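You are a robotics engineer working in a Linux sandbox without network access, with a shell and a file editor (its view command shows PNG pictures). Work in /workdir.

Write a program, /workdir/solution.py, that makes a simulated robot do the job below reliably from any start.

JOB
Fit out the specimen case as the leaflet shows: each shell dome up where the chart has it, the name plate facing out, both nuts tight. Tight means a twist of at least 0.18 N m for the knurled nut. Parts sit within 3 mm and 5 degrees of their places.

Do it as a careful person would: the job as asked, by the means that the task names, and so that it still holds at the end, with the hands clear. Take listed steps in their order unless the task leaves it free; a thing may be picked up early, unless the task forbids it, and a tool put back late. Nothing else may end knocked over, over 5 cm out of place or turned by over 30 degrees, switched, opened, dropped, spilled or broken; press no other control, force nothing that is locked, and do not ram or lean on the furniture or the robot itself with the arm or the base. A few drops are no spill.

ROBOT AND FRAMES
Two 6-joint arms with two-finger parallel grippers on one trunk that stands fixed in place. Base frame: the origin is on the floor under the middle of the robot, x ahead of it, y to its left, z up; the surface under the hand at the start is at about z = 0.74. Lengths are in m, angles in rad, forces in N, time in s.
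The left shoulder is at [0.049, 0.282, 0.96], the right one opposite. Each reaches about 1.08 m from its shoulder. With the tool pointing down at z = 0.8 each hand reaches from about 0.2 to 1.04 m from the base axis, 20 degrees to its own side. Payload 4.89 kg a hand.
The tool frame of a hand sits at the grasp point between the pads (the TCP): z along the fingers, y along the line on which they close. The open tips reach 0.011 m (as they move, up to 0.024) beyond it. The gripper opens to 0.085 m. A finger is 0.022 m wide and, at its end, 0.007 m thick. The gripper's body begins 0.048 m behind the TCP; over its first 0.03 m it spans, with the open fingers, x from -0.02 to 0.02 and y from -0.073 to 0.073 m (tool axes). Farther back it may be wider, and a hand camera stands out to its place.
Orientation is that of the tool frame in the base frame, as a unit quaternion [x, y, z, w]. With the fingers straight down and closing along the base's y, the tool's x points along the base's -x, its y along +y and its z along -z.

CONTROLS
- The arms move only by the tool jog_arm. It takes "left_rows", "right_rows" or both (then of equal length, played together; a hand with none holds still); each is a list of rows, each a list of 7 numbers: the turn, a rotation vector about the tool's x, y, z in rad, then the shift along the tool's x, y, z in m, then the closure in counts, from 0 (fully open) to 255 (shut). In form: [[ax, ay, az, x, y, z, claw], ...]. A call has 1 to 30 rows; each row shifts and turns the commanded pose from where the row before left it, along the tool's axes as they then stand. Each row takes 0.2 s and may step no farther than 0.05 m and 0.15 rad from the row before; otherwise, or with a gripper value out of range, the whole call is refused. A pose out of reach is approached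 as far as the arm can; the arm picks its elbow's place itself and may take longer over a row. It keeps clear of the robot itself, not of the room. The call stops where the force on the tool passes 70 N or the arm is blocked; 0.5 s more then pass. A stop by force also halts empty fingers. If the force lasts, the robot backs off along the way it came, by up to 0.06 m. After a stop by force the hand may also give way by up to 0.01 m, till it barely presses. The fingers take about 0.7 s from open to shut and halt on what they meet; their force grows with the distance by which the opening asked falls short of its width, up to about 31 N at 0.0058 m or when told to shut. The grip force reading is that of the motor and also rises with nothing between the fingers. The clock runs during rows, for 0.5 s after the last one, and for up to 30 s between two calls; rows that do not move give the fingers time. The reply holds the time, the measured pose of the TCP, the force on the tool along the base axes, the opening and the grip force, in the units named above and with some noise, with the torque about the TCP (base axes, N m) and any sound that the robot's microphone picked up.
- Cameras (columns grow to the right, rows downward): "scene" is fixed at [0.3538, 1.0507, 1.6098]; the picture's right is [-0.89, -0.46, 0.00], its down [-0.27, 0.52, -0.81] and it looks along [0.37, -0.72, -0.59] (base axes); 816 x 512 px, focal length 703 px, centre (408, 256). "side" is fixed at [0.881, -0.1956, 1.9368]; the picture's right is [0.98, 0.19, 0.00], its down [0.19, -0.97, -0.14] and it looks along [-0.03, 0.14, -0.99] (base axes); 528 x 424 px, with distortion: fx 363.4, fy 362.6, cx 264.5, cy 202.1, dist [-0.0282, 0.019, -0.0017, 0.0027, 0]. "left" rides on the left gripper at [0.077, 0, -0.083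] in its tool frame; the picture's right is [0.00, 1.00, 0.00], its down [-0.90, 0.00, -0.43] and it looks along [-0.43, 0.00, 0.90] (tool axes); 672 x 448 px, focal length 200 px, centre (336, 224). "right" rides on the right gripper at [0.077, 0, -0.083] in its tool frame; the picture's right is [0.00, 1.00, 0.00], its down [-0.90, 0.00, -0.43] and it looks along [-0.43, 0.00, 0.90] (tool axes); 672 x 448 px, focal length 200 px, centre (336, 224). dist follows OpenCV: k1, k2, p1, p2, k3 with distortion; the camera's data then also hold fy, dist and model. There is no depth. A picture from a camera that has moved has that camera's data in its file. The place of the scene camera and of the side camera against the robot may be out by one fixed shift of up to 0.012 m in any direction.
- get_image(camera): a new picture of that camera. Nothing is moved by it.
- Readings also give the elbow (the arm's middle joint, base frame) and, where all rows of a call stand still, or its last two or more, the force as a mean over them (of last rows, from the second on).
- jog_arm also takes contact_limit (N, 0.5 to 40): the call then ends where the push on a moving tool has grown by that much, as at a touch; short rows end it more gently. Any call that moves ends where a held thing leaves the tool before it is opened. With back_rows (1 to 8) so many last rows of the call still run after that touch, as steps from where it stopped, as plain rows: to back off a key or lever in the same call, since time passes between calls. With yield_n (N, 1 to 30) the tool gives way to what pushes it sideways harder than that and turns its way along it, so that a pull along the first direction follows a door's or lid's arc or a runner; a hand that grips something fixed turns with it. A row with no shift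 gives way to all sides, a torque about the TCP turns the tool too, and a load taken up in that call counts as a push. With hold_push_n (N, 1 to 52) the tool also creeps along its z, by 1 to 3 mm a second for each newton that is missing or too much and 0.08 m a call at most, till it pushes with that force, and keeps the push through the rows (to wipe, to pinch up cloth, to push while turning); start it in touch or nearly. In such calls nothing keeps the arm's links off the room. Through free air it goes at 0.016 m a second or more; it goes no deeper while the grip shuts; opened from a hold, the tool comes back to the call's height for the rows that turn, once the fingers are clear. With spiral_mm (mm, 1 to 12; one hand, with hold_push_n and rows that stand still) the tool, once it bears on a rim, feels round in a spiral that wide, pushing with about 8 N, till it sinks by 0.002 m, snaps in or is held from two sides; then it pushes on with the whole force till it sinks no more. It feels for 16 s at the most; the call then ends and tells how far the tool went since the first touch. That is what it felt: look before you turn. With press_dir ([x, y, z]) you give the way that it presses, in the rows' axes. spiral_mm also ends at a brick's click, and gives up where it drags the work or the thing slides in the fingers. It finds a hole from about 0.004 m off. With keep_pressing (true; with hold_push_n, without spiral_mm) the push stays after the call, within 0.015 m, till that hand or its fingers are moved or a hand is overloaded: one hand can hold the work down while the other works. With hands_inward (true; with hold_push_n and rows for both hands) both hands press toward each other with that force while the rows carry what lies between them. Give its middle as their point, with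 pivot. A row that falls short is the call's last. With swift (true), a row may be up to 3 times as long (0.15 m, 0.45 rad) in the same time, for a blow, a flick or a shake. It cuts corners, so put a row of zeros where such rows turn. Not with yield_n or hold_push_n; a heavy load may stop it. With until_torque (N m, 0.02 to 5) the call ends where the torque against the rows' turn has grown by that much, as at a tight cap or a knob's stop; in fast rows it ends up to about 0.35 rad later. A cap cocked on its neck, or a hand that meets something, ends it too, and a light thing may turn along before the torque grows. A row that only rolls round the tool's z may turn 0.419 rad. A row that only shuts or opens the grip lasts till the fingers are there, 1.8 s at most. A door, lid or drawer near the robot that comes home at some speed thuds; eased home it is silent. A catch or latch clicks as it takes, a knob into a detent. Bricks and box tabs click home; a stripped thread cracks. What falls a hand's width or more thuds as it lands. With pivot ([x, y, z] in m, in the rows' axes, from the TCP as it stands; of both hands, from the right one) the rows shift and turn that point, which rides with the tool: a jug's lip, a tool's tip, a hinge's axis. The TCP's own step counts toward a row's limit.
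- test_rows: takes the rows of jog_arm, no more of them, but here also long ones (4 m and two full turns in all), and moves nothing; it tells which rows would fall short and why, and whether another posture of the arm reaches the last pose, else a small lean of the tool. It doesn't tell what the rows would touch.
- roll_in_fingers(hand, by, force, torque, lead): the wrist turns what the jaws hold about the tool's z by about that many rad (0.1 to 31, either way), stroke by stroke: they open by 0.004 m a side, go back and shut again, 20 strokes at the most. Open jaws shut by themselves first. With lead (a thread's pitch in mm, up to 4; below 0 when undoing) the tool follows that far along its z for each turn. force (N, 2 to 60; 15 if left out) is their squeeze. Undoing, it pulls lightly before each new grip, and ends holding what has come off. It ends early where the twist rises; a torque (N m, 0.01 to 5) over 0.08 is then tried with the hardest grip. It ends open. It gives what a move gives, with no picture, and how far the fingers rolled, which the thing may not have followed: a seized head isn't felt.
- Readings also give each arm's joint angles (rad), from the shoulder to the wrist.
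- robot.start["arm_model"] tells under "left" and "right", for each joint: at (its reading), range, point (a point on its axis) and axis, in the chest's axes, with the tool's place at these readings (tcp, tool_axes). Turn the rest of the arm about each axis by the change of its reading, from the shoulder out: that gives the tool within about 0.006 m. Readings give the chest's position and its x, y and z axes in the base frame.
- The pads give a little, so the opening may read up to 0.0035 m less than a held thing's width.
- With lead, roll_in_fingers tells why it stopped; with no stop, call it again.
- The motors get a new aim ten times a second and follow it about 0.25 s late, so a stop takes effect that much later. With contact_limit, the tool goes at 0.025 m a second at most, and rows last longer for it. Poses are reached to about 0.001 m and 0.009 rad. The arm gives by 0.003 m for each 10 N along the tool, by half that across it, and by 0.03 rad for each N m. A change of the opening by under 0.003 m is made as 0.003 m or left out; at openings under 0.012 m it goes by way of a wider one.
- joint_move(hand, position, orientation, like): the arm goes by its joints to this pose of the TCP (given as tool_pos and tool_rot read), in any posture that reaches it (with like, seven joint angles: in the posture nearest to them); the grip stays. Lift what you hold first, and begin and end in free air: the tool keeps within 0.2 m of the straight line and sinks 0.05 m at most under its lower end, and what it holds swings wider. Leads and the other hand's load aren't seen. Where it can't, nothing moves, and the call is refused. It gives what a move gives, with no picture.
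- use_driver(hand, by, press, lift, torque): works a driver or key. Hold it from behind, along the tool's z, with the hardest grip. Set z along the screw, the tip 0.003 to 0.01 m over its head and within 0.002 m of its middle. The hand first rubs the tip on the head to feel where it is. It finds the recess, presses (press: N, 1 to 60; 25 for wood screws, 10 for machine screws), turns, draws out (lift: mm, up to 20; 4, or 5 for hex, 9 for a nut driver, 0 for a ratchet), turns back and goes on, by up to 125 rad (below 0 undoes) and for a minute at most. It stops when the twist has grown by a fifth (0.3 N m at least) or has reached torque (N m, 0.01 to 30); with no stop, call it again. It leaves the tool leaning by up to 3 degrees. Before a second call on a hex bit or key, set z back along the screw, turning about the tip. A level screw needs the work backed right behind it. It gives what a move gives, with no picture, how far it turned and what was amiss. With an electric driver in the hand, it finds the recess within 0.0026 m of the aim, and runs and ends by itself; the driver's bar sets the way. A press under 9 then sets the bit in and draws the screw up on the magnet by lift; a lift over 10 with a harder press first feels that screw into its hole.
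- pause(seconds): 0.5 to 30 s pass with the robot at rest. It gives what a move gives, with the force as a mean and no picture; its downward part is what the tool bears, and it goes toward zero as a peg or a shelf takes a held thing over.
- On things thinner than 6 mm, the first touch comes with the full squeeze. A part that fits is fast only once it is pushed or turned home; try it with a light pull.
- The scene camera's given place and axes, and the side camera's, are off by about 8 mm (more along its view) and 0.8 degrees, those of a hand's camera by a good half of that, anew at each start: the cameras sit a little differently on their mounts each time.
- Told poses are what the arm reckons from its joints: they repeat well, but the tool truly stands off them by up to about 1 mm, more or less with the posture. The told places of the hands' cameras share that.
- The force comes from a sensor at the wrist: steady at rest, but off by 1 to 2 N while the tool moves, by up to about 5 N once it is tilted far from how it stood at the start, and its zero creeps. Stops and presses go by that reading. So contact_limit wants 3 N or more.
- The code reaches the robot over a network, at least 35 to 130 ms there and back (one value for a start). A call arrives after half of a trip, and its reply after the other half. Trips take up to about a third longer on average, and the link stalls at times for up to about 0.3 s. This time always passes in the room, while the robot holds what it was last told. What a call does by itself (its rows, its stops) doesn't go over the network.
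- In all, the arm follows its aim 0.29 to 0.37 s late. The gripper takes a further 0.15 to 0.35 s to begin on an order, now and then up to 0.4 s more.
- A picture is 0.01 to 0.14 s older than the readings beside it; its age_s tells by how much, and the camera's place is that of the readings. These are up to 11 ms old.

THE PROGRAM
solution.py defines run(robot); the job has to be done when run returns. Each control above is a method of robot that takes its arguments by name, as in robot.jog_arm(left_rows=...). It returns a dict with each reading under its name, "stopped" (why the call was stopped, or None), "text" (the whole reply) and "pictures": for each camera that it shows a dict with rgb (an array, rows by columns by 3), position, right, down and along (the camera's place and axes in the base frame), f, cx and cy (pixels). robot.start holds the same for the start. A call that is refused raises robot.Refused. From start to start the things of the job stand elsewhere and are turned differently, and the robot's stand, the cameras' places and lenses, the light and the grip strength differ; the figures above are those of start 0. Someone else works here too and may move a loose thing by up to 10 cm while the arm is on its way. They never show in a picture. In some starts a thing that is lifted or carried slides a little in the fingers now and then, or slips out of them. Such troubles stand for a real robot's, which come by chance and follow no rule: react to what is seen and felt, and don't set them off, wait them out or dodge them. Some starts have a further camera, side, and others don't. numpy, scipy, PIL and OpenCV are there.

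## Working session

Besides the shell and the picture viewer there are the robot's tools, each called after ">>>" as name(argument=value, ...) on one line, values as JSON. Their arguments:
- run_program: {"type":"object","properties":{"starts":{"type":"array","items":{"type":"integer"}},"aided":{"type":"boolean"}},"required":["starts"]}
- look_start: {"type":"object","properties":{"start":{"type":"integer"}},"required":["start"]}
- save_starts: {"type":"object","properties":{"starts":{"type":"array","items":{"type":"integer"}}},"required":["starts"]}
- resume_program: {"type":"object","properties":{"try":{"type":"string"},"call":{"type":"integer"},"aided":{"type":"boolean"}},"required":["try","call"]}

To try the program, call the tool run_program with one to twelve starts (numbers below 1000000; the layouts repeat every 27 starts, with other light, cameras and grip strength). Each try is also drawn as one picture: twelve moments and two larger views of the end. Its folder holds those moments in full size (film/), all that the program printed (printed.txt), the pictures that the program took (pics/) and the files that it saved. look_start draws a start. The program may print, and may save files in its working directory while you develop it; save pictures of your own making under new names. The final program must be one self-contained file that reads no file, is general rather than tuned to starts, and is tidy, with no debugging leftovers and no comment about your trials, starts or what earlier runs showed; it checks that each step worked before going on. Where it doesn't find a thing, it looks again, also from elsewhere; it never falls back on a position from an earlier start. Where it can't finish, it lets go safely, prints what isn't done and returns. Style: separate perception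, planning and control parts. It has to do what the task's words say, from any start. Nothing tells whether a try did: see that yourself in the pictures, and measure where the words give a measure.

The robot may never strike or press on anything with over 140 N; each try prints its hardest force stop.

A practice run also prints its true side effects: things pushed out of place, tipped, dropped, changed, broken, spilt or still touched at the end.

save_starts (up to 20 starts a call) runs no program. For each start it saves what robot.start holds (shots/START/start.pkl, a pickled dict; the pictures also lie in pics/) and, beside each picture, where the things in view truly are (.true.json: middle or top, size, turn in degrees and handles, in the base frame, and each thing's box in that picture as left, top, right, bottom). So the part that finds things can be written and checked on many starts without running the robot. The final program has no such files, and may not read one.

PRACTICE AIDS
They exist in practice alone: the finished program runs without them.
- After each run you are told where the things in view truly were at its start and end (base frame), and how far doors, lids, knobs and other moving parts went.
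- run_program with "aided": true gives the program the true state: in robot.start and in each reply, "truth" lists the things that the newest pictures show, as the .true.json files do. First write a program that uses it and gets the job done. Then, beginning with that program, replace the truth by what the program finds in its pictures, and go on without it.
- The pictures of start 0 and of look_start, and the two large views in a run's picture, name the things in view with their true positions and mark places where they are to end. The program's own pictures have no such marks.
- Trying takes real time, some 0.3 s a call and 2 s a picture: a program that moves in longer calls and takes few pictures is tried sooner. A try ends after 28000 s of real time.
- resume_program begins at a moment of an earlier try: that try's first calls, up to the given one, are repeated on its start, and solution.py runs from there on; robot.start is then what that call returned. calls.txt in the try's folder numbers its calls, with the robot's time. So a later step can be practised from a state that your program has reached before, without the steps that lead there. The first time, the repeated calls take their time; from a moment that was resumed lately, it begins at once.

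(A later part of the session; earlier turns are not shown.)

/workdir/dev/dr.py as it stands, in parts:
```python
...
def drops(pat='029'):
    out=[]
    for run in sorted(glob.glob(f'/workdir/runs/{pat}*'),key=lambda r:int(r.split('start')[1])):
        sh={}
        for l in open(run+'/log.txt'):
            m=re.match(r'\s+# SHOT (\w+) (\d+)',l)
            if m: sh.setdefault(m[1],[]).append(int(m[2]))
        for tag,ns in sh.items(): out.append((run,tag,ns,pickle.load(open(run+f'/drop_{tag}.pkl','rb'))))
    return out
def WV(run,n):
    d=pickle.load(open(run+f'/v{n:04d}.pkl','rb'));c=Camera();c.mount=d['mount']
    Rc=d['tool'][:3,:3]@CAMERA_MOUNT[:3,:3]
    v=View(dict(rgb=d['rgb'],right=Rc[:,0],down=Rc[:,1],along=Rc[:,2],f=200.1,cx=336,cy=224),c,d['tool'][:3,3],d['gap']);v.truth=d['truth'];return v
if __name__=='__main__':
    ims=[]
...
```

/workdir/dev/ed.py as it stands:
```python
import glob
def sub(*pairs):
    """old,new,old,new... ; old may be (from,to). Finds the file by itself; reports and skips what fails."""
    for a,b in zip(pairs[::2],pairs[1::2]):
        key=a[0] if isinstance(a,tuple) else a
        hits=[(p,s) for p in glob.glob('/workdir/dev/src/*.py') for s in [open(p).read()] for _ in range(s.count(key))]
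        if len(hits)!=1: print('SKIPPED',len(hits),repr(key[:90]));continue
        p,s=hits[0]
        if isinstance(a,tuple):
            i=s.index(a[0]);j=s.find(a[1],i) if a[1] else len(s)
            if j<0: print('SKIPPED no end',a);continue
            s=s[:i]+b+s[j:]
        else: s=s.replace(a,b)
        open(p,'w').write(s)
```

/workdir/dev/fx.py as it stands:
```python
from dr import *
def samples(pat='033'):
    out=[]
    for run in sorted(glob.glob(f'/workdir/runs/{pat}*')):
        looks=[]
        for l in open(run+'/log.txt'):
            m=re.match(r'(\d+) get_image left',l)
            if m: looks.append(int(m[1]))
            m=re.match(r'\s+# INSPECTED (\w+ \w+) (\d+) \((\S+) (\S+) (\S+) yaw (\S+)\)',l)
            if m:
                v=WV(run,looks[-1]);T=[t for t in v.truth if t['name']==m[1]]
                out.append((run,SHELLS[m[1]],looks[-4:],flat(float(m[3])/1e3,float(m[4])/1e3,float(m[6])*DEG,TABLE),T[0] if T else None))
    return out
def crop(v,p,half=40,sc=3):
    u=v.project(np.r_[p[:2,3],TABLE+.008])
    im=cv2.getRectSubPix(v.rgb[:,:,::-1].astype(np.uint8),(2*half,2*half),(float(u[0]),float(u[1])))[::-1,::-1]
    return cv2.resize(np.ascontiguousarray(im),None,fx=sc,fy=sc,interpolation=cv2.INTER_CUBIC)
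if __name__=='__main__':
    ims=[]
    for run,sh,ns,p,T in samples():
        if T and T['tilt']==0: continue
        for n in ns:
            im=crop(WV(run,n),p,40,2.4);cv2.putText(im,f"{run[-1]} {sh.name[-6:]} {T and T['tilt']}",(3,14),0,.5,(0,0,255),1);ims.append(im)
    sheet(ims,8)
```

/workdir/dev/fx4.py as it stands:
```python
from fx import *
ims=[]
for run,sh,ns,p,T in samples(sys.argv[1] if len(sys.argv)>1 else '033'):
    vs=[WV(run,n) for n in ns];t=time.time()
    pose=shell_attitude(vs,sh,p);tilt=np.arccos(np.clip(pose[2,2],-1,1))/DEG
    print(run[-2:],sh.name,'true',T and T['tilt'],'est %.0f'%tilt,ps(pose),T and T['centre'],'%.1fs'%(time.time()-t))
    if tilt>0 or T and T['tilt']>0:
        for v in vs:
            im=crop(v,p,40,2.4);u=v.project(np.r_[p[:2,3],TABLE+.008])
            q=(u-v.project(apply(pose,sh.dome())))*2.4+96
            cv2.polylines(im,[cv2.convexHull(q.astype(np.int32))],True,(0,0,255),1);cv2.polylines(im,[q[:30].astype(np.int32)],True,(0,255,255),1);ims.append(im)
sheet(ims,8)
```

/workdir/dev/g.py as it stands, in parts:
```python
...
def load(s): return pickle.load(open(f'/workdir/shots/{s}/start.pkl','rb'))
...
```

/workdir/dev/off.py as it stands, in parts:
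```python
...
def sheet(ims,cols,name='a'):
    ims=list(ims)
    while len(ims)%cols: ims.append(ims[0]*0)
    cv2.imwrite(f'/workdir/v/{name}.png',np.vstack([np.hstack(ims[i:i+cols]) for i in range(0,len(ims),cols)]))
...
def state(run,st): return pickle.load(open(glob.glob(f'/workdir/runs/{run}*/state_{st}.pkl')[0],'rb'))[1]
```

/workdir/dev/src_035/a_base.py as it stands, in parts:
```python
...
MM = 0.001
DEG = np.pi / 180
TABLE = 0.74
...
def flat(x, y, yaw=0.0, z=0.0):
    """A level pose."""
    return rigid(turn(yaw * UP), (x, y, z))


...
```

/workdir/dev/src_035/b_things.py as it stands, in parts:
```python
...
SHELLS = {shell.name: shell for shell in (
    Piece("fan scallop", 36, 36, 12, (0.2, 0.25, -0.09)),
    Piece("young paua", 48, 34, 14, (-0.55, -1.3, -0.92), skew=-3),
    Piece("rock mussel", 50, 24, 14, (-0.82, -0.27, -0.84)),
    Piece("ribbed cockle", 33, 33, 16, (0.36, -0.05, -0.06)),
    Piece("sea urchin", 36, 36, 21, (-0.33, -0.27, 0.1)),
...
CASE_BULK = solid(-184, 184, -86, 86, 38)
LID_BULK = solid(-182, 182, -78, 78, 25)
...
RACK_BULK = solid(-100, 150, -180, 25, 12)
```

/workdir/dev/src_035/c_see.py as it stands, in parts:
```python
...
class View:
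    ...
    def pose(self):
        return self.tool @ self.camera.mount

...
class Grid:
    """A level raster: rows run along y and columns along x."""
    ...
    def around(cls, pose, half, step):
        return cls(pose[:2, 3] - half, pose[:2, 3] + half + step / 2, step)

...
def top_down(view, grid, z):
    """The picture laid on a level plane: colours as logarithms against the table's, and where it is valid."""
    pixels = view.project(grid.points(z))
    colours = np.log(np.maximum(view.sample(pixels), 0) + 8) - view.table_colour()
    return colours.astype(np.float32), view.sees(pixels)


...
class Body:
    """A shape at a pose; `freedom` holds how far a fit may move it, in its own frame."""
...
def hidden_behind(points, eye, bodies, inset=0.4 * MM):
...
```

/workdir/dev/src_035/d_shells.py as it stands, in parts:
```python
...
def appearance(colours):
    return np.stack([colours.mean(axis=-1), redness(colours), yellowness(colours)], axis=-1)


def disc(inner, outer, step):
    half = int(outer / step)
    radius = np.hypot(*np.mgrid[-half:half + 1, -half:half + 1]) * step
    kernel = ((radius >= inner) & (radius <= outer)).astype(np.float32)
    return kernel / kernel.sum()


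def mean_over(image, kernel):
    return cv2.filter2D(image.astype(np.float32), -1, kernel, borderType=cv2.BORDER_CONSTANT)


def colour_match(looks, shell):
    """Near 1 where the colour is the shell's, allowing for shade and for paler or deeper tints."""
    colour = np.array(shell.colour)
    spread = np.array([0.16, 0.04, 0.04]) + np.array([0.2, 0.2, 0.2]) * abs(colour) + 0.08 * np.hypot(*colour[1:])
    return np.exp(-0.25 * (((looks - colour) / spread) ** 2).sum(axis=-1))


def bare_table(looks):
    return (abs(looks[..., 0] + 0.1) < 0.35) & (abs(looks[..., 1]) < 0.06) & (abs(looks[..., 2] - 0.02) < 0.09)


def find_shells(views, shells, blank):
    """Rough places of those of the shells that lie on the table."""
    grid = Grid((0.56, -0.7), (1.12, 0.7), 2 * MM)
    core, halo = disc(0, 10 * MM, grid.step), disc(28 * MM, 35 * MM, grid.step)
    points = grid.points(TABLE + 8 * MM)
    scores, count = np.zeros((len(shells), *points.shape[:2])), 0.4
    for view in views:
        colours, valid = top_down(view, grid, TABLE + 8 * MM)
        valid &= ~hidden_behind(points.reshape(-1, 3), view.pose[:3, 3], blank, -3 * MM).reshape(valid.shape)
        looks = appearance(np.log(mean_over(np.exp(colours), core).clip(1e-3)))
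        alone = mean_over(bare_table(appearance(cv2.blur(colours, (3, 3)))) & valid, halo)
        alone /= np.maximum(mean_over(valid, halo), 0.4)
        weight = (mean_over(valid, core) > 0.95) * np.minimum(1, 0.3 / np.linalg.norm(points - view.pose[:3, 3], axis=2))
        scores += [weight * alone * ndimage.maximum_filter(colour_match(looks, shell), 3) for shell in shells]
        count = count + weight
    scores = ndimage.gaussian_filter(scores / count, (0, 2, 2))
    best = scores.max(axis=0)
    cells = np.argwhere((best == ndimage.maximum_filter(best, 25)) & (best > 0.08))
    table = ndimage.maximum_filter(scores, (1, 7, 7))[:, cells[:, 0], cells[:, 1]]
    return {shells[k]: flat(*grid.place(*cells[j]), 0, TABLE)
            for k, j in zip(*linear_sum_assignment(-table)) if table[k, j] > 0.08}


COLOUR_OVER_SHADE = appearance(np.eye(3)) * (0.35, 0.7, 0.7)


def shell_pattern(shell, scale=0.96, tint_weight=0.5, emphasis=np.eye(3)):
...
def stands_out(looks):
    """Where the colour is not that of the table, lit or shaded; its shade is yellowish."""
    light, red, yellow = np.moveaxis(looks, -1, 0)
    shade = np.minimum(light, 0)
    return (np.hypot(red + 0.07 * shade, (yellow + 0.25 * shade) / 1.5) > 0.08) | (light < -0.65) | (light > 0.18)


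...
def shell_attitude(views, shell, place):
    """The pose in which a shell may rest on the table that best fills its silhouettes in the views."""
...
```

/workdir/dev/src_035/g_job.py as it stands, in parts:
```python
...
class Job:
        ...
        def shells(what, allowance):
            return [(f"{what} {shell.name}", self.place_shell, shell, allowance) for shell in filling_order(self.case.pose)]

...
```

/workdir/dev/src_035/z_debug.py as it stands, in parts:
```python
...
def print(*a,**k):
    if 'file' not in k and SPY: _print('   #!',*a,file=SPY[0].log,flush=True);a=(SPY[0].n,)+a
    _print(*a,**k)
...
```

```bash
cd /workdir/dev; cat > t1.py <<'E'
from dr import *
run='/workdir/runs/035_start200'
vs=[WV(run,n) for n in (186,188,190)]
sheet([np.ascontiguousarray(v.rgb[::-1,::-1,::-1].astype(np.uint8)) for v in vs],2,'b')
E
python3 t1.py; python3 fx4.py 035 | cut -c1-150
```

```text
00 young paua true 0 est 0 (930.8 240.5 740.0 yaw 108.00) [0.931, 0.242, 0.747] 0.4s
00 ribbed cockle true 0 est 160 (663.4 467.7 756.1 yaw -12.00) [0.664, 0.469, 0.748] 0.1s
00 ribbed cockle true 170 est 130 (859.1 501.3 756.3 yaw 60.00) [0.845, 0.508, 0.747] 0.1s
00 ribbed cockle true 170 est 130 (858.7 501.4 756.3 yaw 60.00) [0.845, 0.508, 0.747] 0.1s
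00 ribbed cockle true 170 est 130 (858.6 501.5 756.3 yaw 60.00) [0.845, 0.508, 0.747] 0.1s
00 ribbed cockle true 170 est 130 (859.3 499.7 756.3 yaw 48.00) [0.845, 0.508, 0.747] 0.1s
00 ribbed cockle true 170 est 130 (859.3 499.8 756.3 yaw 48.00) [0.845, 0.508, 0.747] 0.1s
00 ribbed cockle true 170 est 130 (859.2 500.0 756.3 yaw 48.00) [0.845, 0.508, 0.747] 0.1s
00 ribbed cockle true 170 est 130 (859.5 499.8 756.3 yaw 48.00) [0.845, 0.508, 0.747] 0.1s
00 ribbed cockle true 170 est 130 (859.4 499.8 756.3 yaw 48.00) [0.845, 0.508, 0.747] 0.1s
00 ribbed cockle true 170 est 130 (859.3 500.0 756.3 yaw 48.00) [0.845, 0.508, 0.747] 0.1s
00 ribbed cockle true 170 est 130 (859.1 499.7 756.3 yaw 48.00) [0.845, 0.508, 0.747] 0.1s
00 ribbed cockle true 170 est 130 (859.2 499.8 756.3 yaw 48.00) [0.845, 0.508, 0.747] 0.1s
01 spotted cowrie true 0 est 0 (701.9 284.1 740.0 yaw 120.00) [0.701, 0.284, 0.75] 0.4s
01 young paua true 0 est 0 (951.6 384.7 740.0 yaw 180.00) [0.952, 0.384, 0.747] 0.4s
02 young paua true 0 est 0 (703.6 295.1 740.0 yaw 12.00) [0.703, 0.295, 0.747] 0.4s
02 young paua true 0 est 0 (702.5 297.3 740.0 yaw 12.00) [0.702, 0.297, 0.747] 0.4s
03 young paua true 0 est 0 (736.3 241.3 740.0 yaw 180.00) [0.735, 0.242, 0.747] 0.4s
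03 young paua true 0 est 0 (735.9 245.1 740.0 yaw 12.00) [0.735, 0.245, 0.747] 0.4s
03 young paua true 0 est 0 (737.5 251.2 740.0 yaw -180.00) [0.737, 0.251, 0.747] 0.4s
03 young paua true 0 est 0 (738.4 251.0 740.0 yaw 0.00) [0.737, 0.251, 0.747] 0.4s
03 young paua true 0 est 0 (741.8 251.9 740.0 yaw -0.00) [0.741, 0.252, 0.747] 0.4s
03 young paua true 0 est 0 (742.4 252.1 740.0 yaw -0.00) [0.741, 0.252, 0.747] 0.4s
03 young paua true 0 est 0 (743.3 252.6 740.0 yaw -180.00) [0.742, 0.253, 0.747] 0.4s
03 young paua true 0 est 0 (744.8 253.3 740.0 yaw -180.00) [0.744, 0.253, 0.747] 0.4s
04 young paua true 0 est 0 (748.1 220.8 740.0 yaw -96.00) [0.748, 0.222, 0.747] 0.4s
04 fan scallop true 0 est 0 (890.6 339.8 740.0 yaw 120.00) [0.891, 0.341, 0.746] 0.1s
05 spotted cowrie true 0 est 0 (672.0 500.5 740.0 yaw 120.00) [0.671, 0.501, 0.75] 0.4s
06 wedge clam true None est 0 (731.2 347.6 740.0 yaw -168.00) None 0.4s
06 turban snail true 0 est 0 (760.7 210.5 740.0 yaw 12.00) [0.761, 0.211, 0.752] 0.1s
07 young paua true 0 est 0 (898.6 433.9 740.0 yaw -72.00) [0.898, 0.435, 0.747] 0.4s
07 young paua true 0 est 0 (754.1 199.3 740.0 yaw -24.00) [0.753, 0.2, 0.747] 0.4s
07 young paua true 0 est 0 (769.4 212.8 740.0 yaw -36.00) [0.769, 0.214, 0.747] 0.4s
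09 ribbed cockle true 0 est 160 (817.7 429.7 756.1 yaw 24.00) [0.82, 0.432, 0.748] 0.1s
09 ribbed cockle true 170 est 172 (806.2 442.0 756.0 yaw 156.00) [0.808, 0.442, 0.747] 0.1s
09 ribbed cockle true 170 est 172 (798.5 416.1 756.0 yaw -96.00) [0.799, 0.418, 0.747] 0.1s
09 ribbed cockle true 170 est 172 (783.5 394.9 756.0 yaw -24.00) [0.783, 0.396, 0.747] 0.1s
09 ribbed cockle true 0 est 0 (769.1 403.0 740.0 yaw 24.00) [0.769, 0.403, 0.748] 0.1s
09 young paua true 0 est 0 (765.5 244.2 740.0 yaw -168.00) [0.766, 0.244, 0.747] 0.4s
11 rock mussel true 0 est 0 (790.0 360.1 740.0 yaw -96.00) [0.789, 0.359, 0.747] 0.4s
11 young paua true 0 est 130 (710.7 172.5 757.1 yaw -62.36) [0.706, 0.181, 0.747] 0.4s
11 young paua true 0 est 0 (709.5 279.9 740.0 yaw 156.00) [0.709, 0.279, 0.747] 0.4s
11 young paua true 0 est 0 (710.8 279.8 740.0 yaw -24.00) [0.71, 0.279, 0.747] 0.4s
11 young paua true 0 est 0 (711.2 279.7 740.0 yaw 156.00) [0.711, 0.279, 0.747] 0.4s
11 young paua true 0 est 0 (711.2 277.3 740.0 yaw -36.00) [0.711, 0.277, 0.747] 0.4s
11 young paua true 0 est 0 (751.1 246.1 740.0 yaw 156.00) [0.751, 0.245, 0.747] 0.4s
```

View /workdir/v/b.png

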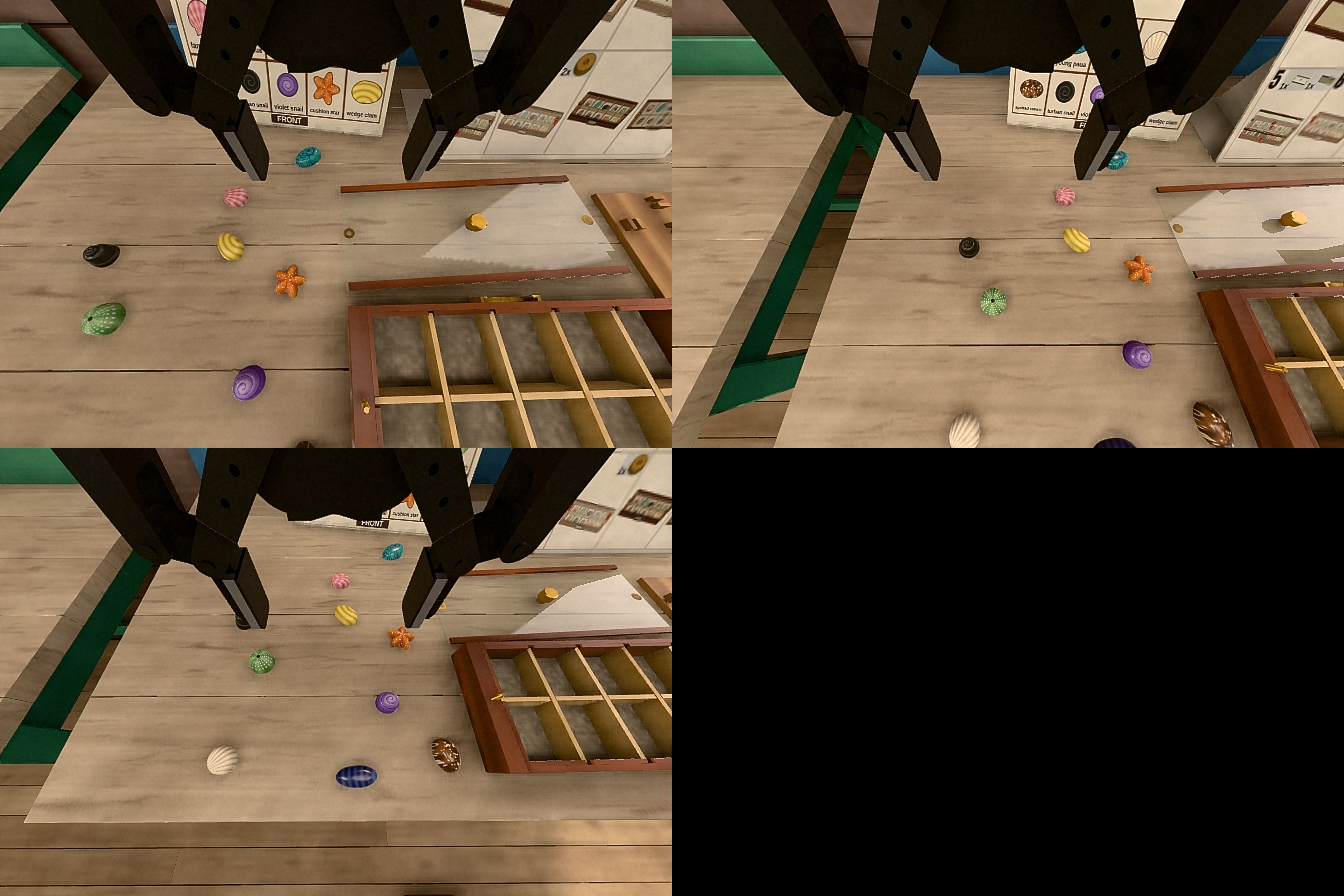

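View /workdir/v/a.png

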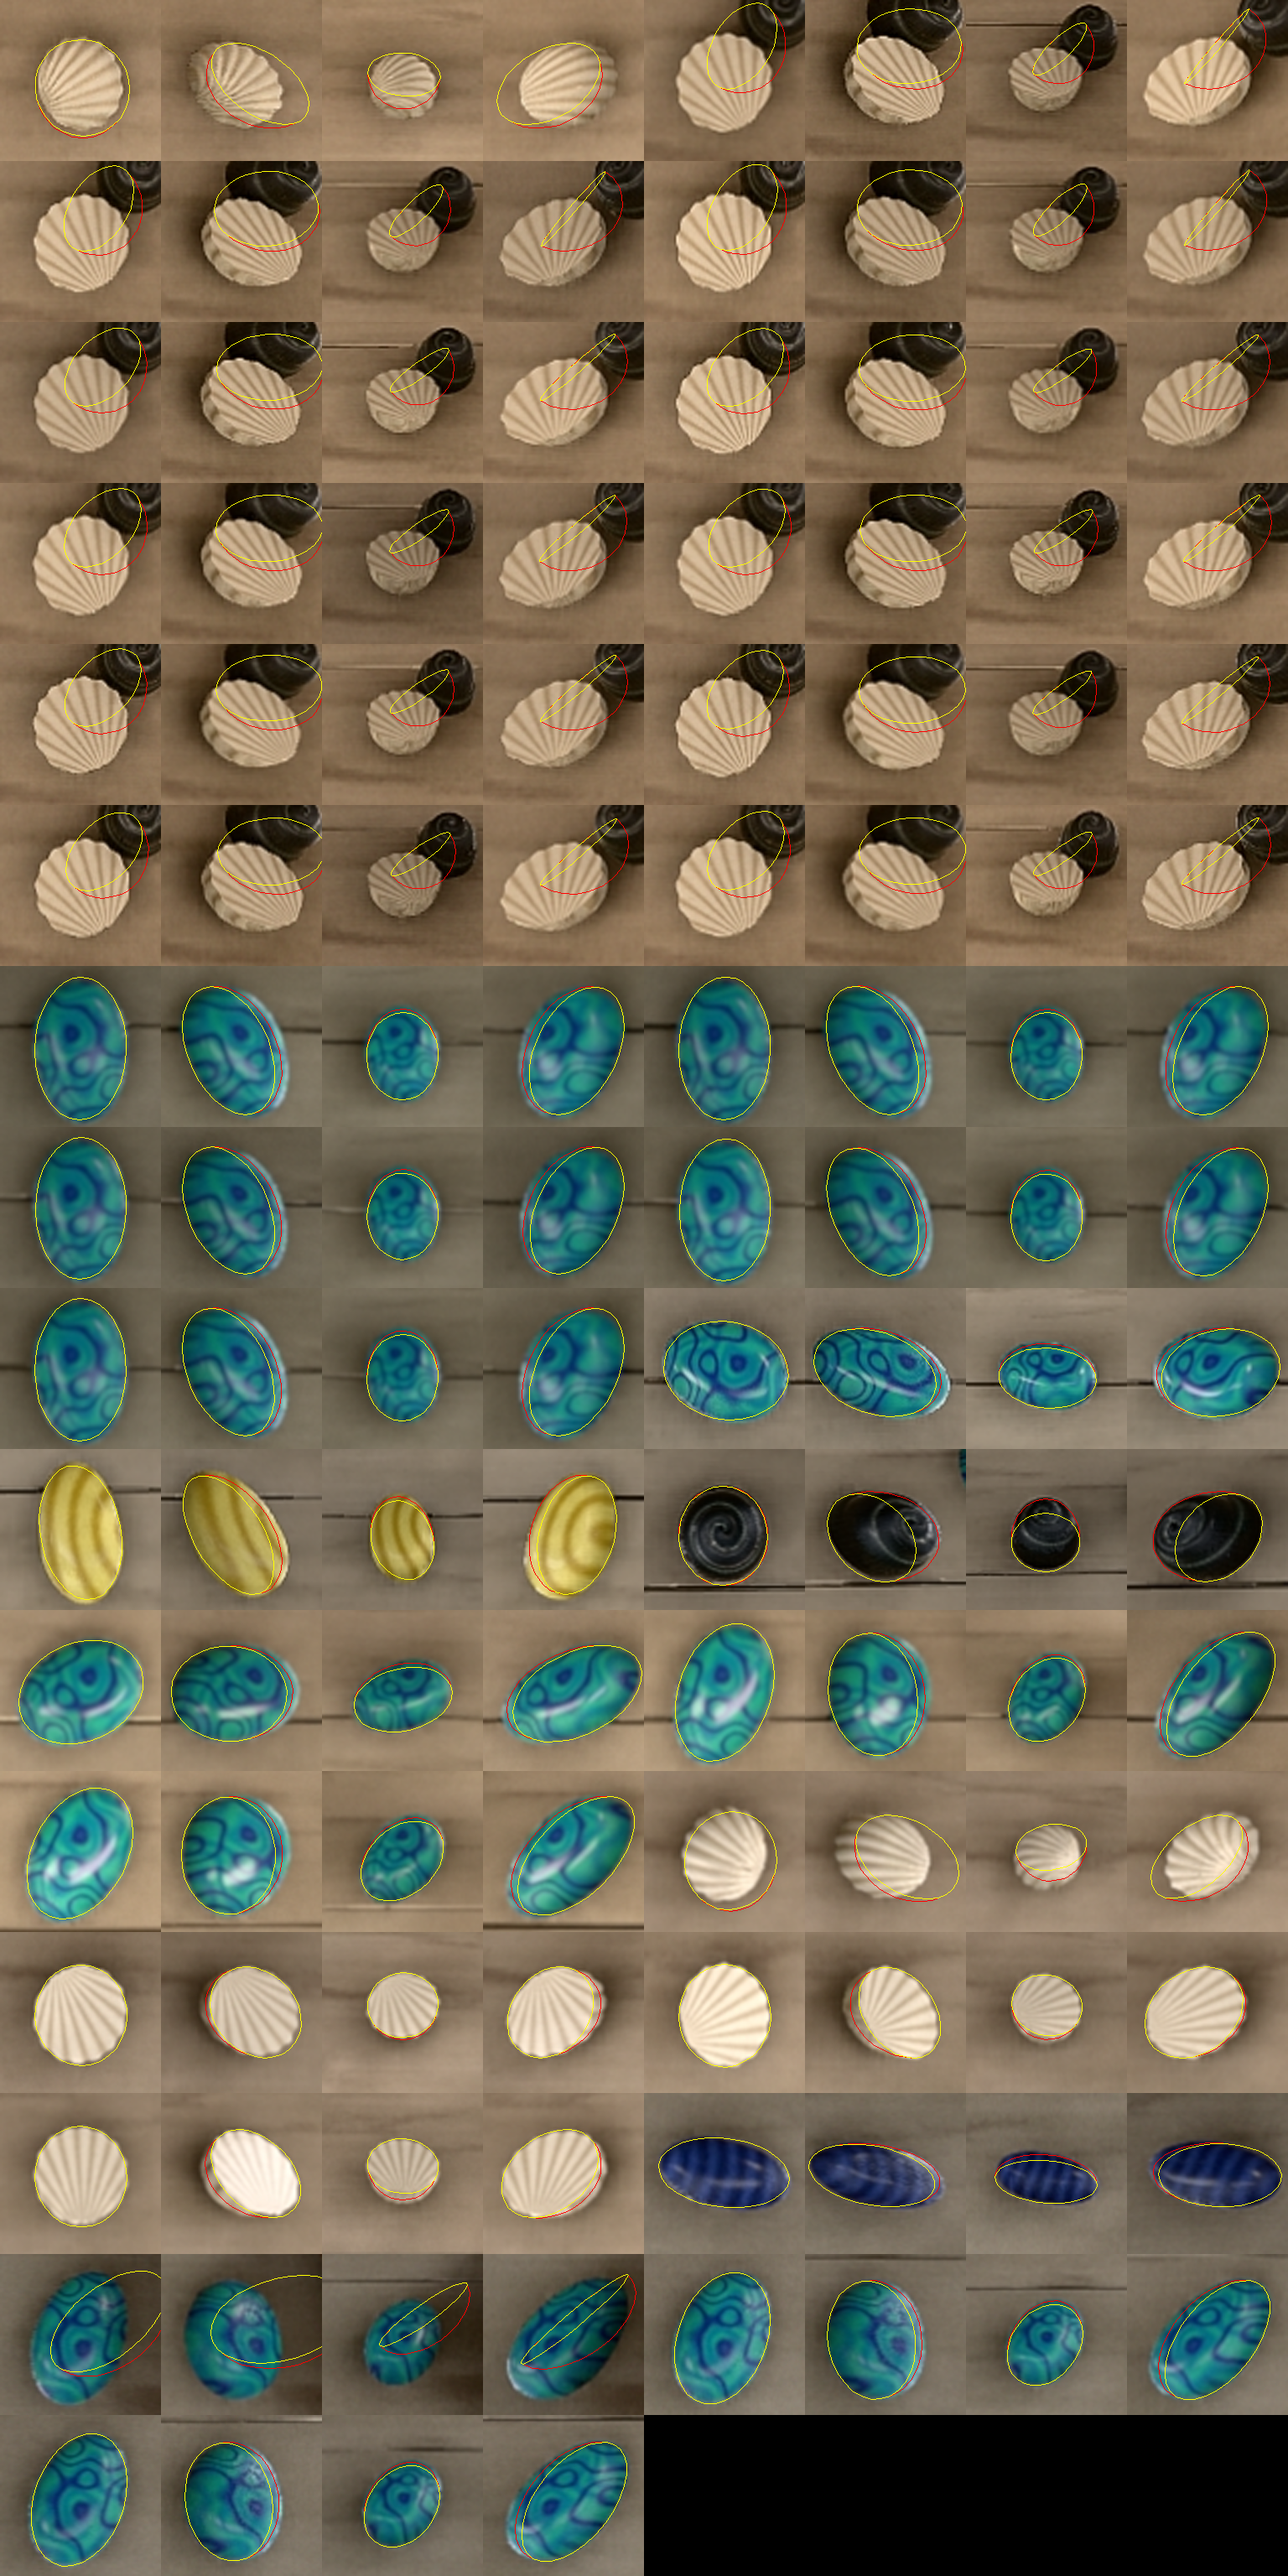

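```bash
cd /workdir/dev; cat > t2.py <<'E'
from fx import *
S=[s for s in samples('035') if s[1].name=='ribbed cockle' and s[4]['tilt']==0]
ims=[]
for run,shell,ns,place,T in S:
    row=[]
    for n in ns:
        view=WV(run,n)
        z, grid = TABLE + shell.height * MM / 2, Grid.around(place, 0.045, 0.5 * MM)
        colours, valid = top_down(view, grid, z)
        lk=appearance(cv2.GaussianBlur(colours, (0, 0), 1.5))
        f=stands_out(lk)&valid
        im=np.clip(np.exp(colours[...,::-1])*110,0,255).astype(np.uint8)
        c,_=cv2.findContours(f.astype(np.uint8),cv2.RETR_LIST,cv2.CHAIN_APPROX_NONE);cv2.drawContours(im,c,-1,(0,0,255),1)
        ims.append(im)
        print(np.round(lk[5,5],2),np.round(lk[-5,-5],2),end=' | ')
    print()
sheet(ims,4)
run='/workdir/runs/035_start200'
views=[WV(run,n) for n in (186,188,190)]
st=state('035_start200','short_divider_4')
blank=[Body(CASE_BULK,st['case'][2]),Body(LID_BULK,st['lid'][2]),Body(RACK_BULK,st['rack'][1])]
import inspect
src=open('src/d_shells.py').read();src=src[src.index('def find_shells'):src.index('COLOUR_OVER_SHADE =')]
src=src.replace("    return {shells[k]","    global DBG;DBG=(grid,cells,table)\n    return {shells[k]");exec(src)
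sh=list(SHELLS.values());find_shells(views,sh,blank);g,cells,table=DBG
for j,c in enumerate(cells): print(np.round(g.place(*c),3),sh[table[:,j].argmax()].name,np.round(table[:,j].max(),2),'turban',np.round(table[6,j],2))
for v in views:
    col,val=top_down(v,Grid.around(flat(.872,.487),.004,.002),TABLE+.008);print(np.round(appearance(np.log(np.exp(col).mean((0,1)))),2),val.mean())
    col,val=top_down(v,Grid.around(flat(1.038,.028),.004,.002),TABLE+.008);print('  false',np.round(appearance(np.log(np.exp(col).mean((0,1)))),2),val.mean())
E
python3 t2.py
```

```text
[ 0.12 -0.01 -0.02] [ 0.05 -0.   -0.01] | [ 0.06 -0.01 -0.02] [ 0.06 -0.   -0.03] | [ 0.11 -0.02 -0.02] [ 0.04  0.   -0.01] | [ 0.09 -0.02 -0.02] [ 0.08 -0.01 -0.02] | 
[ 0.07 -0.    0.01] [-0.1   0.01  0.03] | [ 0.01 -0.    0.01] [-0.1   0.01  0.04] | [ 0.   -0.    0.01] [-0.04  0.    0.  ] | [ 0.13 -0.01  0.  ] [-0.1   0.01  0.03] | 
[-0.03 -0.    0.02] [-0.03  0.    0.01] | [-0.04 -0.01  0.02] [-0.11  0.01  0.02] | [-0.02  0.    0.01] [-0.12  0.01  0.03] | [0.01 0.   0.01] [-0.04  0.01  0.01] | 
[ 1.    -0.322] ribbed cockle 0.37 turban 0.03
[ 1.    -0.276] ribbed cockle 0.41 turban 0.04
[ 1.104 -0.22 ] ribbed cockle 0.09 turban 0.01
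[ 1.09  -0.162] ribbed cockle 0.09 turban 0.01
[ 1.096 -0.13 ] ribbed cockle 0.1 turban 0.02
[ 1.036 -0.052] ribbed cockle 0.18 turban 0.03
[1.038 0.028] ribbed cockle 0.18 turban 0.1
[1.1   0.098] ribbed cockle 0.38 turban 0.07
[0.61  0.102] ribbed cockle 0.31 turban 0.07
[1.034 0.122] ribbed cockle 0.32 turban 0.08
[1.028 0.162] ribbed cockle 0.32 turban 0.07
[0.76  0.178] spotted cowrie 0.2 turban 0.05
[0.932 0.202] ribbed cockle 0.47 turban 0.06
[0.89  0.208] ribbed cockle 0.54 turban 0.05
[0.574 0.212] spotted cowrie 0.11 turban 0.01
[0.672 0.212] spotted cowrie 0.62 turban 0.01
[0.744 0.216] ribbed cockle 0.22 turban 0.07
[1.104 0.216] ribbed cockle 0.34 turban 0.07
[1.036 0.224] young paua 0.55 turban 0.0
[0.834 0.24 ] cushion star 0.81 turban 0.0
[0.93  0.242] ribbed cockle 0.48 turban 0.07
[0.64  0.258] ribbed cockle 0.39 turban 0.04
[1.068 0.268] ribbed cockle 0.31 turban 0.06
[0.736 0.272] violet snail 0.66 turban 0.02
[0.928 0.274] ribbed cockle 0.48 turban 0.07
[0.696 0.314] ribbed cockle 0.43 turban 0.06
[0.644 0.318] rock mussel 0.57 turban 0.01
[0.882 0.322] wedge clam 0.78 turban 0.0
[0.96  0.328] fan scallop 0.82 turban 0.0
[1.026 0.334] ribbed cockle 0.44 turban 0.05
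[0.93  0.372] ribbed cockle 0.39 turban 0.06
[0.636 0.386] ribbed cockle 0.49 turban 0.04
[1.036 0.396] ribbed cockle 0.46 turban 0.06
[0.87  0.408] ribbed cockle 0.33 turban 0.07
[0.936 0.434] ribbed cockle 0.34 turban 0.06
[1.074 0.444] ribbed cockle 0.45 turban 0.06
[0.802 0.448] sea urchin 0.72 turban 0.04
[0.666 0.476] ribbed cockle 0.77 turban 0.07
[0.756 0.484] ribbed cockle 0.41 turban 0.07
[0.934 0.492] ribbed cockle 0.28 turban 0.06
[1.1   0.498] ribbed cockle 0.44 turban 0.06
[0.802 0.528] ribbed cockle 0.41 turban 0.06
[0.846 0.534] ribbed cockle 0.39 turban 0.07
[0.848 0.56 ] ribbed cockle 0.39 turban 0.07
[0.636 0.566] ribbed cockle 0.33 turban 0.05
[0.754 0.572] ribbed cockle 0.47 turban 0.05
[1.102 0.602] ribbed cockle 0.35 turban 0.04
[0.714 0.604] ribbed cockle 0.48 turban 0.05
[0.898 0.612] ribbed cockle 0.45 turban 0.06
[1.048 0.618] ribbed cockle 0.35 turban 0.04
[0.962 0.624] ribbed cockle 0.35 turban 0.06
[0.672 0.63 ] ribbed cockle 0.58 turban 0.05
[0.758 0.632] ribbed cockle 0.44 turban 0.06
[0.882 0.676] spotted cowrie 0.24 turban 0.03
[0.918 0.676] spotted cowrie 0.23 turban 0.04
[0.82 0.68] spotted cowrie 0.24 turban 0.02
[-1.18 -0.    0.03] 1.0
  false [-0.74 -0.06 -0.07] 0.0
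[-1.01 -0.04  0.02] 1.0
  false [ 0.17 -0.08 -0.13] 1.0
[-1.31 -0.02  0.02] 0.0
  false [-2.45  0.1   0.1 ] 0.0
```

View /workdir/v/a.png

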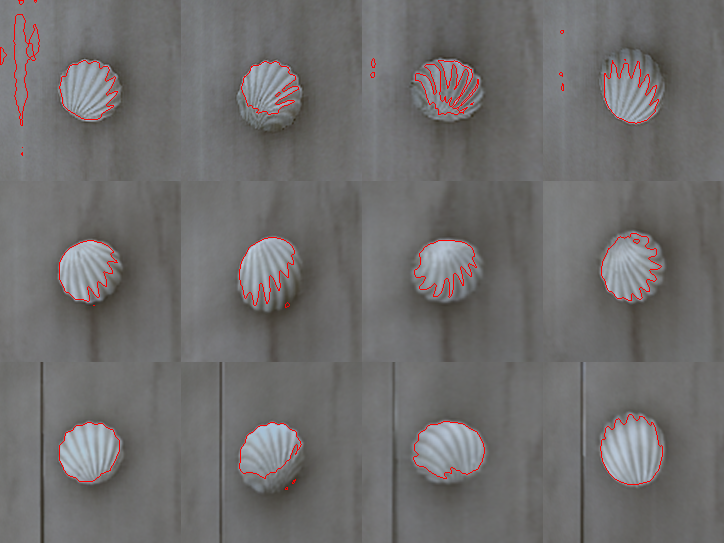

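```bash
cd /workdir/dev; cat > fs.py <<'E'
# offline test of find_shells on recorded first searches
from dr import *
from multiprocessing import Pool
def cases():
    out=[]
    for run in sorted(glob.glob('/workdir/runs/03[25]_*')+glob.glob('/workdir/runs/027_*')):
        looks=[]
        for l in open(run+'/log.txt'):
            m=re.match(r'(\d+) get_image left',l)
            if m: looks.append(int(m[1]))
            if '# found' in l and 'snail' in l:
                out.append((run,looks[-3:]));break
    return out
def one(c):
    run,ns=c
    try: st=pickle.load(open(run+'/state_short_divider_4.pkl','rb'))[1]
    except Exception: return run[-12:]+' no state'
    views=[WV(run,n) for n in ns]
    blank=[Body(CASE_BULK,st['case'][2]),Body(LID_BULK,st['lid'][2]),Body(RACK_BULK,st['rack'][1])]
    T={t['name']:np.array(t['centre'][:2]) for v in views for t in v.truth or []}
    sh=list(SHELLS.values());f=find_shells(views,sh,blank);g,cells,table=DBG
    P=np.array([g.place(*c) for c in cells]);s=run[-12:]+' '
    for k,shell in enumerate(sh):
        p=T.get(shell.name, f[shell][:2,3] if shell in f else np.zeros(2))
        near=np.hypot(*(P-p).T)<.015
        own=table[k,near].max(initial=0);other=table[k,~near].max(initial=0)
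        bad=shell not in f or np.hypot(*(f[shell][:2,3]-p))>.015
        s+='%s%2.0f/%-2.0f '%('!' if bad else ' ',own*100,other*100)
    return s
src=open('src/d_shells.py').read();src=src[src.index('def find_shells'):src.index('COLOUR_OVER_SHADE =')]
exec(src.replace("    return {shells[k]","    global DBG;DBG=(grid,cells,table)\n    return {shells[k]"))
if __name__=='__main__':
    print(' '*13,'   '.join(n.split()[0][:4] for n in SHELLS))
    for s in Pool(4).map(one,cases()): print(s)
E
nproc; cp src/d_shells.py /tmp/d_old.py
python3 - <<'E'
from ed import sub
sub(('def find_shells(views, shells, blank):','COLOUR_OVER_SHADE ='),'''def find_shells(views, shells, blank):
    """Rough places of those of the shells that lie on the table: spots of their colour with bare table round them."""
    grid = Grid((0.56, -0.7), (1.12, 0.7), 2 * MM)
    core, halo = disc(0, 10 * MM, grid.step), disc(28 * MM, 35 * MM, grid.step)
    points = grid.points(TABLE + 8 * MM)
    scores, count = np.zeros((len(shells), *points.shape[:2])), 0.4
    for view in views:
        colours, valid = top_down(view, grid, TABLE + 8 * MM)
        valid &= ~hidden_behind(points.reshape(-1, 3), view.pose[:3, 3], blank, -3 * MM).reshape(valid.shape)
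        bare = (bare_table(appearance(cv2.blur(colours, (3, 3)))) & valid)[..., None]
        around = mean_over(colours * bare, halo) / (mean_over(bare, halo)[..., None] + 0.05)
        looks = appearance(np.log(mean_over(np.exp(colours), core).clip(1e-3)) - around)
        alone = mean_over(bare, halo) / np.maximum(mean_over(valid, halo), 0.4)
        nearness = np.minimum(1, 0.3 / np.linalg.norm(points - view.pose[:3, 3], axis=2))
        weight = (mean_over(valid, core) > 0.95) * nearness
        scores += [weight * alone * ndimage.maximum_filter(colour_match(looks, shell), 3) for shell in shells]
        count = count + weight
    scores = ndimage.gaussian_filter(scores / count, (0, 2, 2))
    best = scores.max(axis=0)
    cells = np.argwhere((best == ndimage.maximum_filter(best, 21)) & (best > 0.08))
    table = ndimage.maximum_filter(scores, (1, 7, 7))[:, cells[:, 0], cells[:, 1]]
    return {shells[k]: flat(*grid.place(*cells[j]), 0, TABLE)
            for k, j in zip(*linear_sum_assignment(-table)) if table[k, j] > 0.08}


''',
('def colour_match(looks, shell):','def bare_table'),'''def colour_match(looks, shell):
    """Near 1 where the colour is the shell's, allowing for shade and for paler or deeper tints; 0 for the table's."""
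    colour = np.array(shell.colour)
    spread = np.array([0.16, 0.04, 0.04]) + 0.2 * abs(colour) + 0.08 * np.hypot(*colour[1:])
    match, plain = (np.exp(-0.25 * (((seen - colour) / spread) ** 2).sum(axis=-1)) for seen in (looks, 0))
    return np.maximum(match - plain, 0) / (1 - plain)


''')
E
python3 fs.py
```

```text
2
              fan   youn   rock   ribb   sea   spot   turb   viol   cush   wedg
/027_start32  86/5   76/10  57/7   69/52  66/13  66/40  75/5   65/9   75/23  80/1  
/027_start33  86/5   58/11  54/10  77/46  63/10  69/36  54/6   56/10  81/30  73/1  
/027_start34  77/5   58/16  76/8   74/37  65/18  71/32  75/4   70/10  69/26  76/1  
/027_start35  74/5   52/9   47/11  62/45  58/15  39/26  54/4   56/7   75/15  74/2  
/027_start36  85/4   62/16  74/9   63/46  66/5   74/26  69/3   58/10  79/31  71/1  
/027_start37  72/4   61/12  56/8   77/42 ! 0/53  64/34  54/2   64/10  75/23  70/2  
/027_start38  82/4   61/10  55/7   71/47  53/5   57/37  72/4   62/9   80/20  74/0  
/027_start39  79/4   73/10  54/7   67/49  51/4   60/29  61/3   69/13  69/19  68/1  
/027_start40  82/4   52/15  66/9   85/40 ! 0/51  50/29  69/4   55/12  62/19  73/1  
/027_start42 no state
/027_start43  70/5   75/12  60/7   69/42  61/17  61/30  42/3   55/15  78/23  68/2  
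032_start108  71/5   75/19  81/9   78/44  64/17  64/25  63/5   65/10  80/29  71/1  
032_start109  73/5   66/18  75/7   71/50  57/18  67/29  66/4   51/7   81/30  74/2  
032_start110  81/4   75/17  72/7   82/45  57/4   63/34  64/3   59/8   61/20  64/1  
032_start111  82/4   77/14  67/5   63/37  65/20  75/30  67/5   68/10  80/32  78/1  
032_start112  80/4   67/17  71/10  80/40  64/9   51/27  61/5   57/13  79/21  73/1  
032_start114  83/4   65/13  61/9   77/47 ! 0/56  61/30  68/10  53/10  83/28  78/1  
032_start115  76/5   55/16  76/9   75/43  64/9   73/32  65/4   70/10  67/26  75/1  
032_start116  81/5   70/9   51/9   80/46  64/13  74/27  65/5   53/12  78/27  72/1  
032_start117  84/5   64/18  75/9   61/44  66/14  73/24  55/5   56/10  77/35  75/1  
032_start118  70/5   69/14  67/5   79/39 ! 0/51  69/28  53/2   64/11  79/28  71/2  
032_start119  79/6   60/11  55/6   61/41  57/23  46/31  64/4   68/9   81/21  79/2  
032_start120  86/3   76/14  72/9   75/49  51/8   60/25  54/4   69/10  74/19  68/0  
035_start200  81/4   53/10  57/5   75/39  63/9   59/35  31/5   62/11  81/28  76/1  
035_start201  86/4   75/13  66/8   77/44  46/8   62/22  61/6   71/11  73/20  70/1  
035_start202  85/4   43/17  78/11  78/42 ! 0/54  50/42  73/5   56/10  66/15  74/1  
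035_start203  76/4   54/23  75/14  81/45  58/13  56/26  63/4   57/7   75/22  75/1  
035_start204  85/4   73/21  78/14  86/43  60/7   66/37 ! 0/35  63/6   76/26  75/1  
035_start205  77/5   77/14  67/7   59/48  59/14  57/34  41/4   59/12  78/20  68/1  
035_start206  78/4   76/25  77/18  86/44 !42/48  75/25  47/21  51/7   83/36  69/0  
035_start207  85/4   71/12  55/7   84/45  62/5   69/34  59/4   58/12  73/22  47/5  
035_start208  81/4   65/11  62/5   84/40  62/17  64/23  56/5   63/12  78/23  71/1  
035_start209  82/4   72/14  67/8   82/38  57/8   40/27  49/4   52/9   69/14  70/1  
035_start210  70/4   71/14  65/6   80/42  57/11  65/32  73/4   53/10  78/26  59/1  
035_start211  75/5   49/16  75/9   62/48  60/5   63/23  45/2   53/7   78/22  78/1  
```

```bash
cd /workdir/dev; cat > t3.py <<'E'
from fs import *
import fs
for run,ns in cases():
    if not any(k in run for k in ('start37','start114','start202','start204','start206','start200')): continue
    st=pickle.load(open(run+'/state_short_divider_4.pkl','rb'))[1]
    views=[WV(run,n) for n in ns]
    blank=[Body(CASE_BULK,st['case'][2]),Body(LID_BULK,st['lid'][2]),Body(RACK_BULK,st['rack'][1])]
    T={t['name']:np.array(t['centre'][:2]) for v in views for t in v.truth or []}
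    sh=list(SHELLS.values());f=find_shells(views,sh,blank);g,cells,table=fs.DBG
    print(run[-9:],*['%s %s err %s'%(s.name,T[s.name],np.round((f[s][:2,3]-T[s.name])*1e3)) for s in sh if s.name in T and (s.name[:3] in('sea','tur'))])
    o=np.argsort(-table[3])[:4];print('    cockle:',*['%s %.2f'%(np.round(g.place(*cells[j]),2),table[3,j]) for j in o],'scallop',T['fan scallop'])
E
python3 t3.py
```

```text
7_start37 sea urchin [0.881 0.531] err [-13. -13.] turban snail [0.641 0.399] err [-1. -1.]
    cockle: [0.95 0.27] 0.77 [1.1 0.5] 0.42 [1.07 0.19] 0.38 [0.85 0.58] 0.38 scallop [0.666 0.511]
_start114 sea urchin [0.968 0.249] err [-16.  -3.] turban snail [0.915 0.339] err [-5. -3.]
    cockle: [0.83 0.46] 0.77 [0.61 0.28] 0.47 [1.05 0.02] 0.44 [1.1  0.34] 0.44 scallop [0.861 0.304]
_start200 sea urchin [0.795 0.448] err [9. 0.] turban snail [0.872 0.487] err [0. 9.]
    cockle: [0.66 0.48] 0.75 [1.1  0.09] 0.39 [0.61 0.1 ] 0.36 [0.61 0.19] 0.36 scallop [0.964 0.33 ]
_start202 sea urchin [0.882 0.353] err [-12. -11.] turban snail [0.787 0.436] err [ 1. -2.]
    cockle: [0.92 0.18] 0.78 [1.07 0.03] 0.42 [0.61 0.11] 0.42 [1.1  0.36] 0.39 scallop [0.832 0.284]
_start204 sea urchin [0.954 0.143] err [-14.   1.] turban snail [1.027 0.368] err [-17.  -6.]
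    cockle: [0.81 0.38] 0.86 [1.01 0.26] 0.43 [0.61 0.32] 0.41 [0.61 0.28] 0.39 scallop [0.896 0.257]
_start206 sea urchin [0.959 0.426] err [-17.  -6.] turban snail [0.761 0.211] err [ 9. -1.]
    cockle: [0.81 0.37] 0.86 [0.62 0.29] 0.44 [0.62 0.11] 0.43 [0.61 0.38] 0.42 scallop [0.68  0.153]
```

```bash
cd /workdir/dev; cat > fx5.py <<'E'
# attitude test: summary + margins
from fx import *
from multiprocessing import Pool
def one(s):
    run,sh,ns,p,T=s
    pose=shell_attitude([WV(run,n) for n in ns],sh,p);tilt=np.arccos(np.clip(pose[2,2],-1,1))/DEG
    return run[-12:],ns[-1],sh.name,T['tilt'],round(tilt),round(float(np.hypot(*(pose[:2,3]-T['centre'][:2]))*1e3),1)
if __name__=='__main__':
    S=[s for r in ('033','034','035') for s in samples(r) if s[4] and not ('start200' in s[0] and s[2][0]>400)]
    R=Pool(2).map(one,S)
    bad=[r for r in R if (r[3]>60)!=(r[4]>60)]
    print(len(R),'flipped',sum(r[3]>60 for r in R),'wrong',len(bad));[print(b) for b in bad]
    print('cockle',[r[3:] for r in R if 'cockle' in r[2]])
    print('tilt err',np.round(np.quantile([abs(r[3]-r[4]) for r in R if r[3]>60],[.5,.9,1])))
E
python3 fx5.py
python3 - <<'E'
from ed import sub
sub(('def stands_out(looks):','def touching_planes'),'''def stands_out(looks):
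    """Where the colour is not that of the table, lit or shaded, or is lighter than all round it. Shade is yellowish."""
    light, red, yellow = np.moveaxis(looks, -1, 0)
    shade, smooth = np.minimum(light, 0), cv2.medianBlur(light.copy(), 5)
    lighter = cv2.morphologyEx(smooth, cv2.MORPH_TOPHAT, (disc(0, 40, 1) > 0).astype(np.uint8)) > 0.12
    return (np.hypot(red + 0.07 * shade, (yellow + 0.25 * shade) / 1.5) > 0.08) | (light < -0.65) | lighter


''')
E
python3 fx5.py; python3 t2.py 2>&1 | head -0
```

```text
104 flipped 40 wrong 4
('s/033_start3', 142, 'sea urchin', 170, 0, 49.3)
('035_start200', 340, 'ribbed cockle', 0, 160, 1.4)
('035_start209', 312, 'ribbed cockle', 0, 160, 3.3)
('035_start211', 371, 'young paua', 0, 130, 9.7)
cockle [(170, 172, 2.3), (170, 172, 2.5), (170, 172, 0.8), (0, 0, 1.7), (170, 172, 2.0), (0, 0, 2.1), (170, 172, 1.3), (0, 0, 2.0), (0, 160, 1.4), (170, 130, 15.6), (0, 160, 3.3), (170, 172, 1.8), (170, 172, 2.0), (170, 172, 1.2), (0, 0, 0.1)]
tilt err [  3.  10. 170.]
104 flipped 40 wrong 23
('s/033_start0', 190, 'rock mussel', 0, 130, 11.6)
('s/033_start2', 68, 'sea urchin', 0, 105, 8.6)
('s/033_start2', 115, 'fan scallop', 121, 0, 14.7)
('s/033_start2', 157, 'rock mussel', 168, 0, 0.9)
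('s/033_start3', 68, 'turban snail', 0, 118, 23.0)
('s/033_start3', 89, 'turban snail', 114, 0, 20.4)
('s/033_start3', 109, 'sea urchin', 0, 130, 19.3)
('s/033_start3', 162, 'spotted cowrie', 0, 145, 0.6)
('s/033_start4', 111, 'spotted cowrie', 0, 130, 20.0)
('s/033_start4', 176, 'violet snail', 0, 105, 4.7)
('s/034_start5', 376, 'violet snail', 0, 145, 2.2)
('s/034_start7', 146, 'cushion star', 0, 145, 7.7)
('s/034_start7', 223, 'sea urchin', 0, 130, 15.6)
('s/034_start7', 343, 'turban snail', 0, 145, 7.5)
('035_start201', 270, 'spotted cowrie', 0, 118, 14.4)
('035_start202', 422, 'young paua', 0, 130, 8.8)
('035_start204', 403, 'young paua', 0, 130, 2.5)
('035_start206', 287, 'turban snail', 0, 105, 13.1)
('035_start207', 433, 'young paua', 0, 130, 4.1)
('035_start207', 563, 'young paua', 0, 145, 4.6)
('035_start207', 681, 'young paua', 0, 145, 11.4)
('035_start209', 466, 'young paua', 0, 130, 5.0)
('035_start211', 390, 'young paua', 0, 130, 12.9)
cockle [(170, 172, 2.2), (170, 172, 2.2), (170, 172, 0.9), (0, 0, 0.6), (170, 145, 18.0), (0, 0, 0.2), (170, 172, 1.6), (0, 0, 1.2), (0, 0, 1.0), (170, 145, 21.2), (0, 0, 1.1), (170, 172, 1.5), (170, 172, 1.7), (170, 172, 1.2), (0, 0, 19.9)]
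tilt err [  6.  50. 168.]
```

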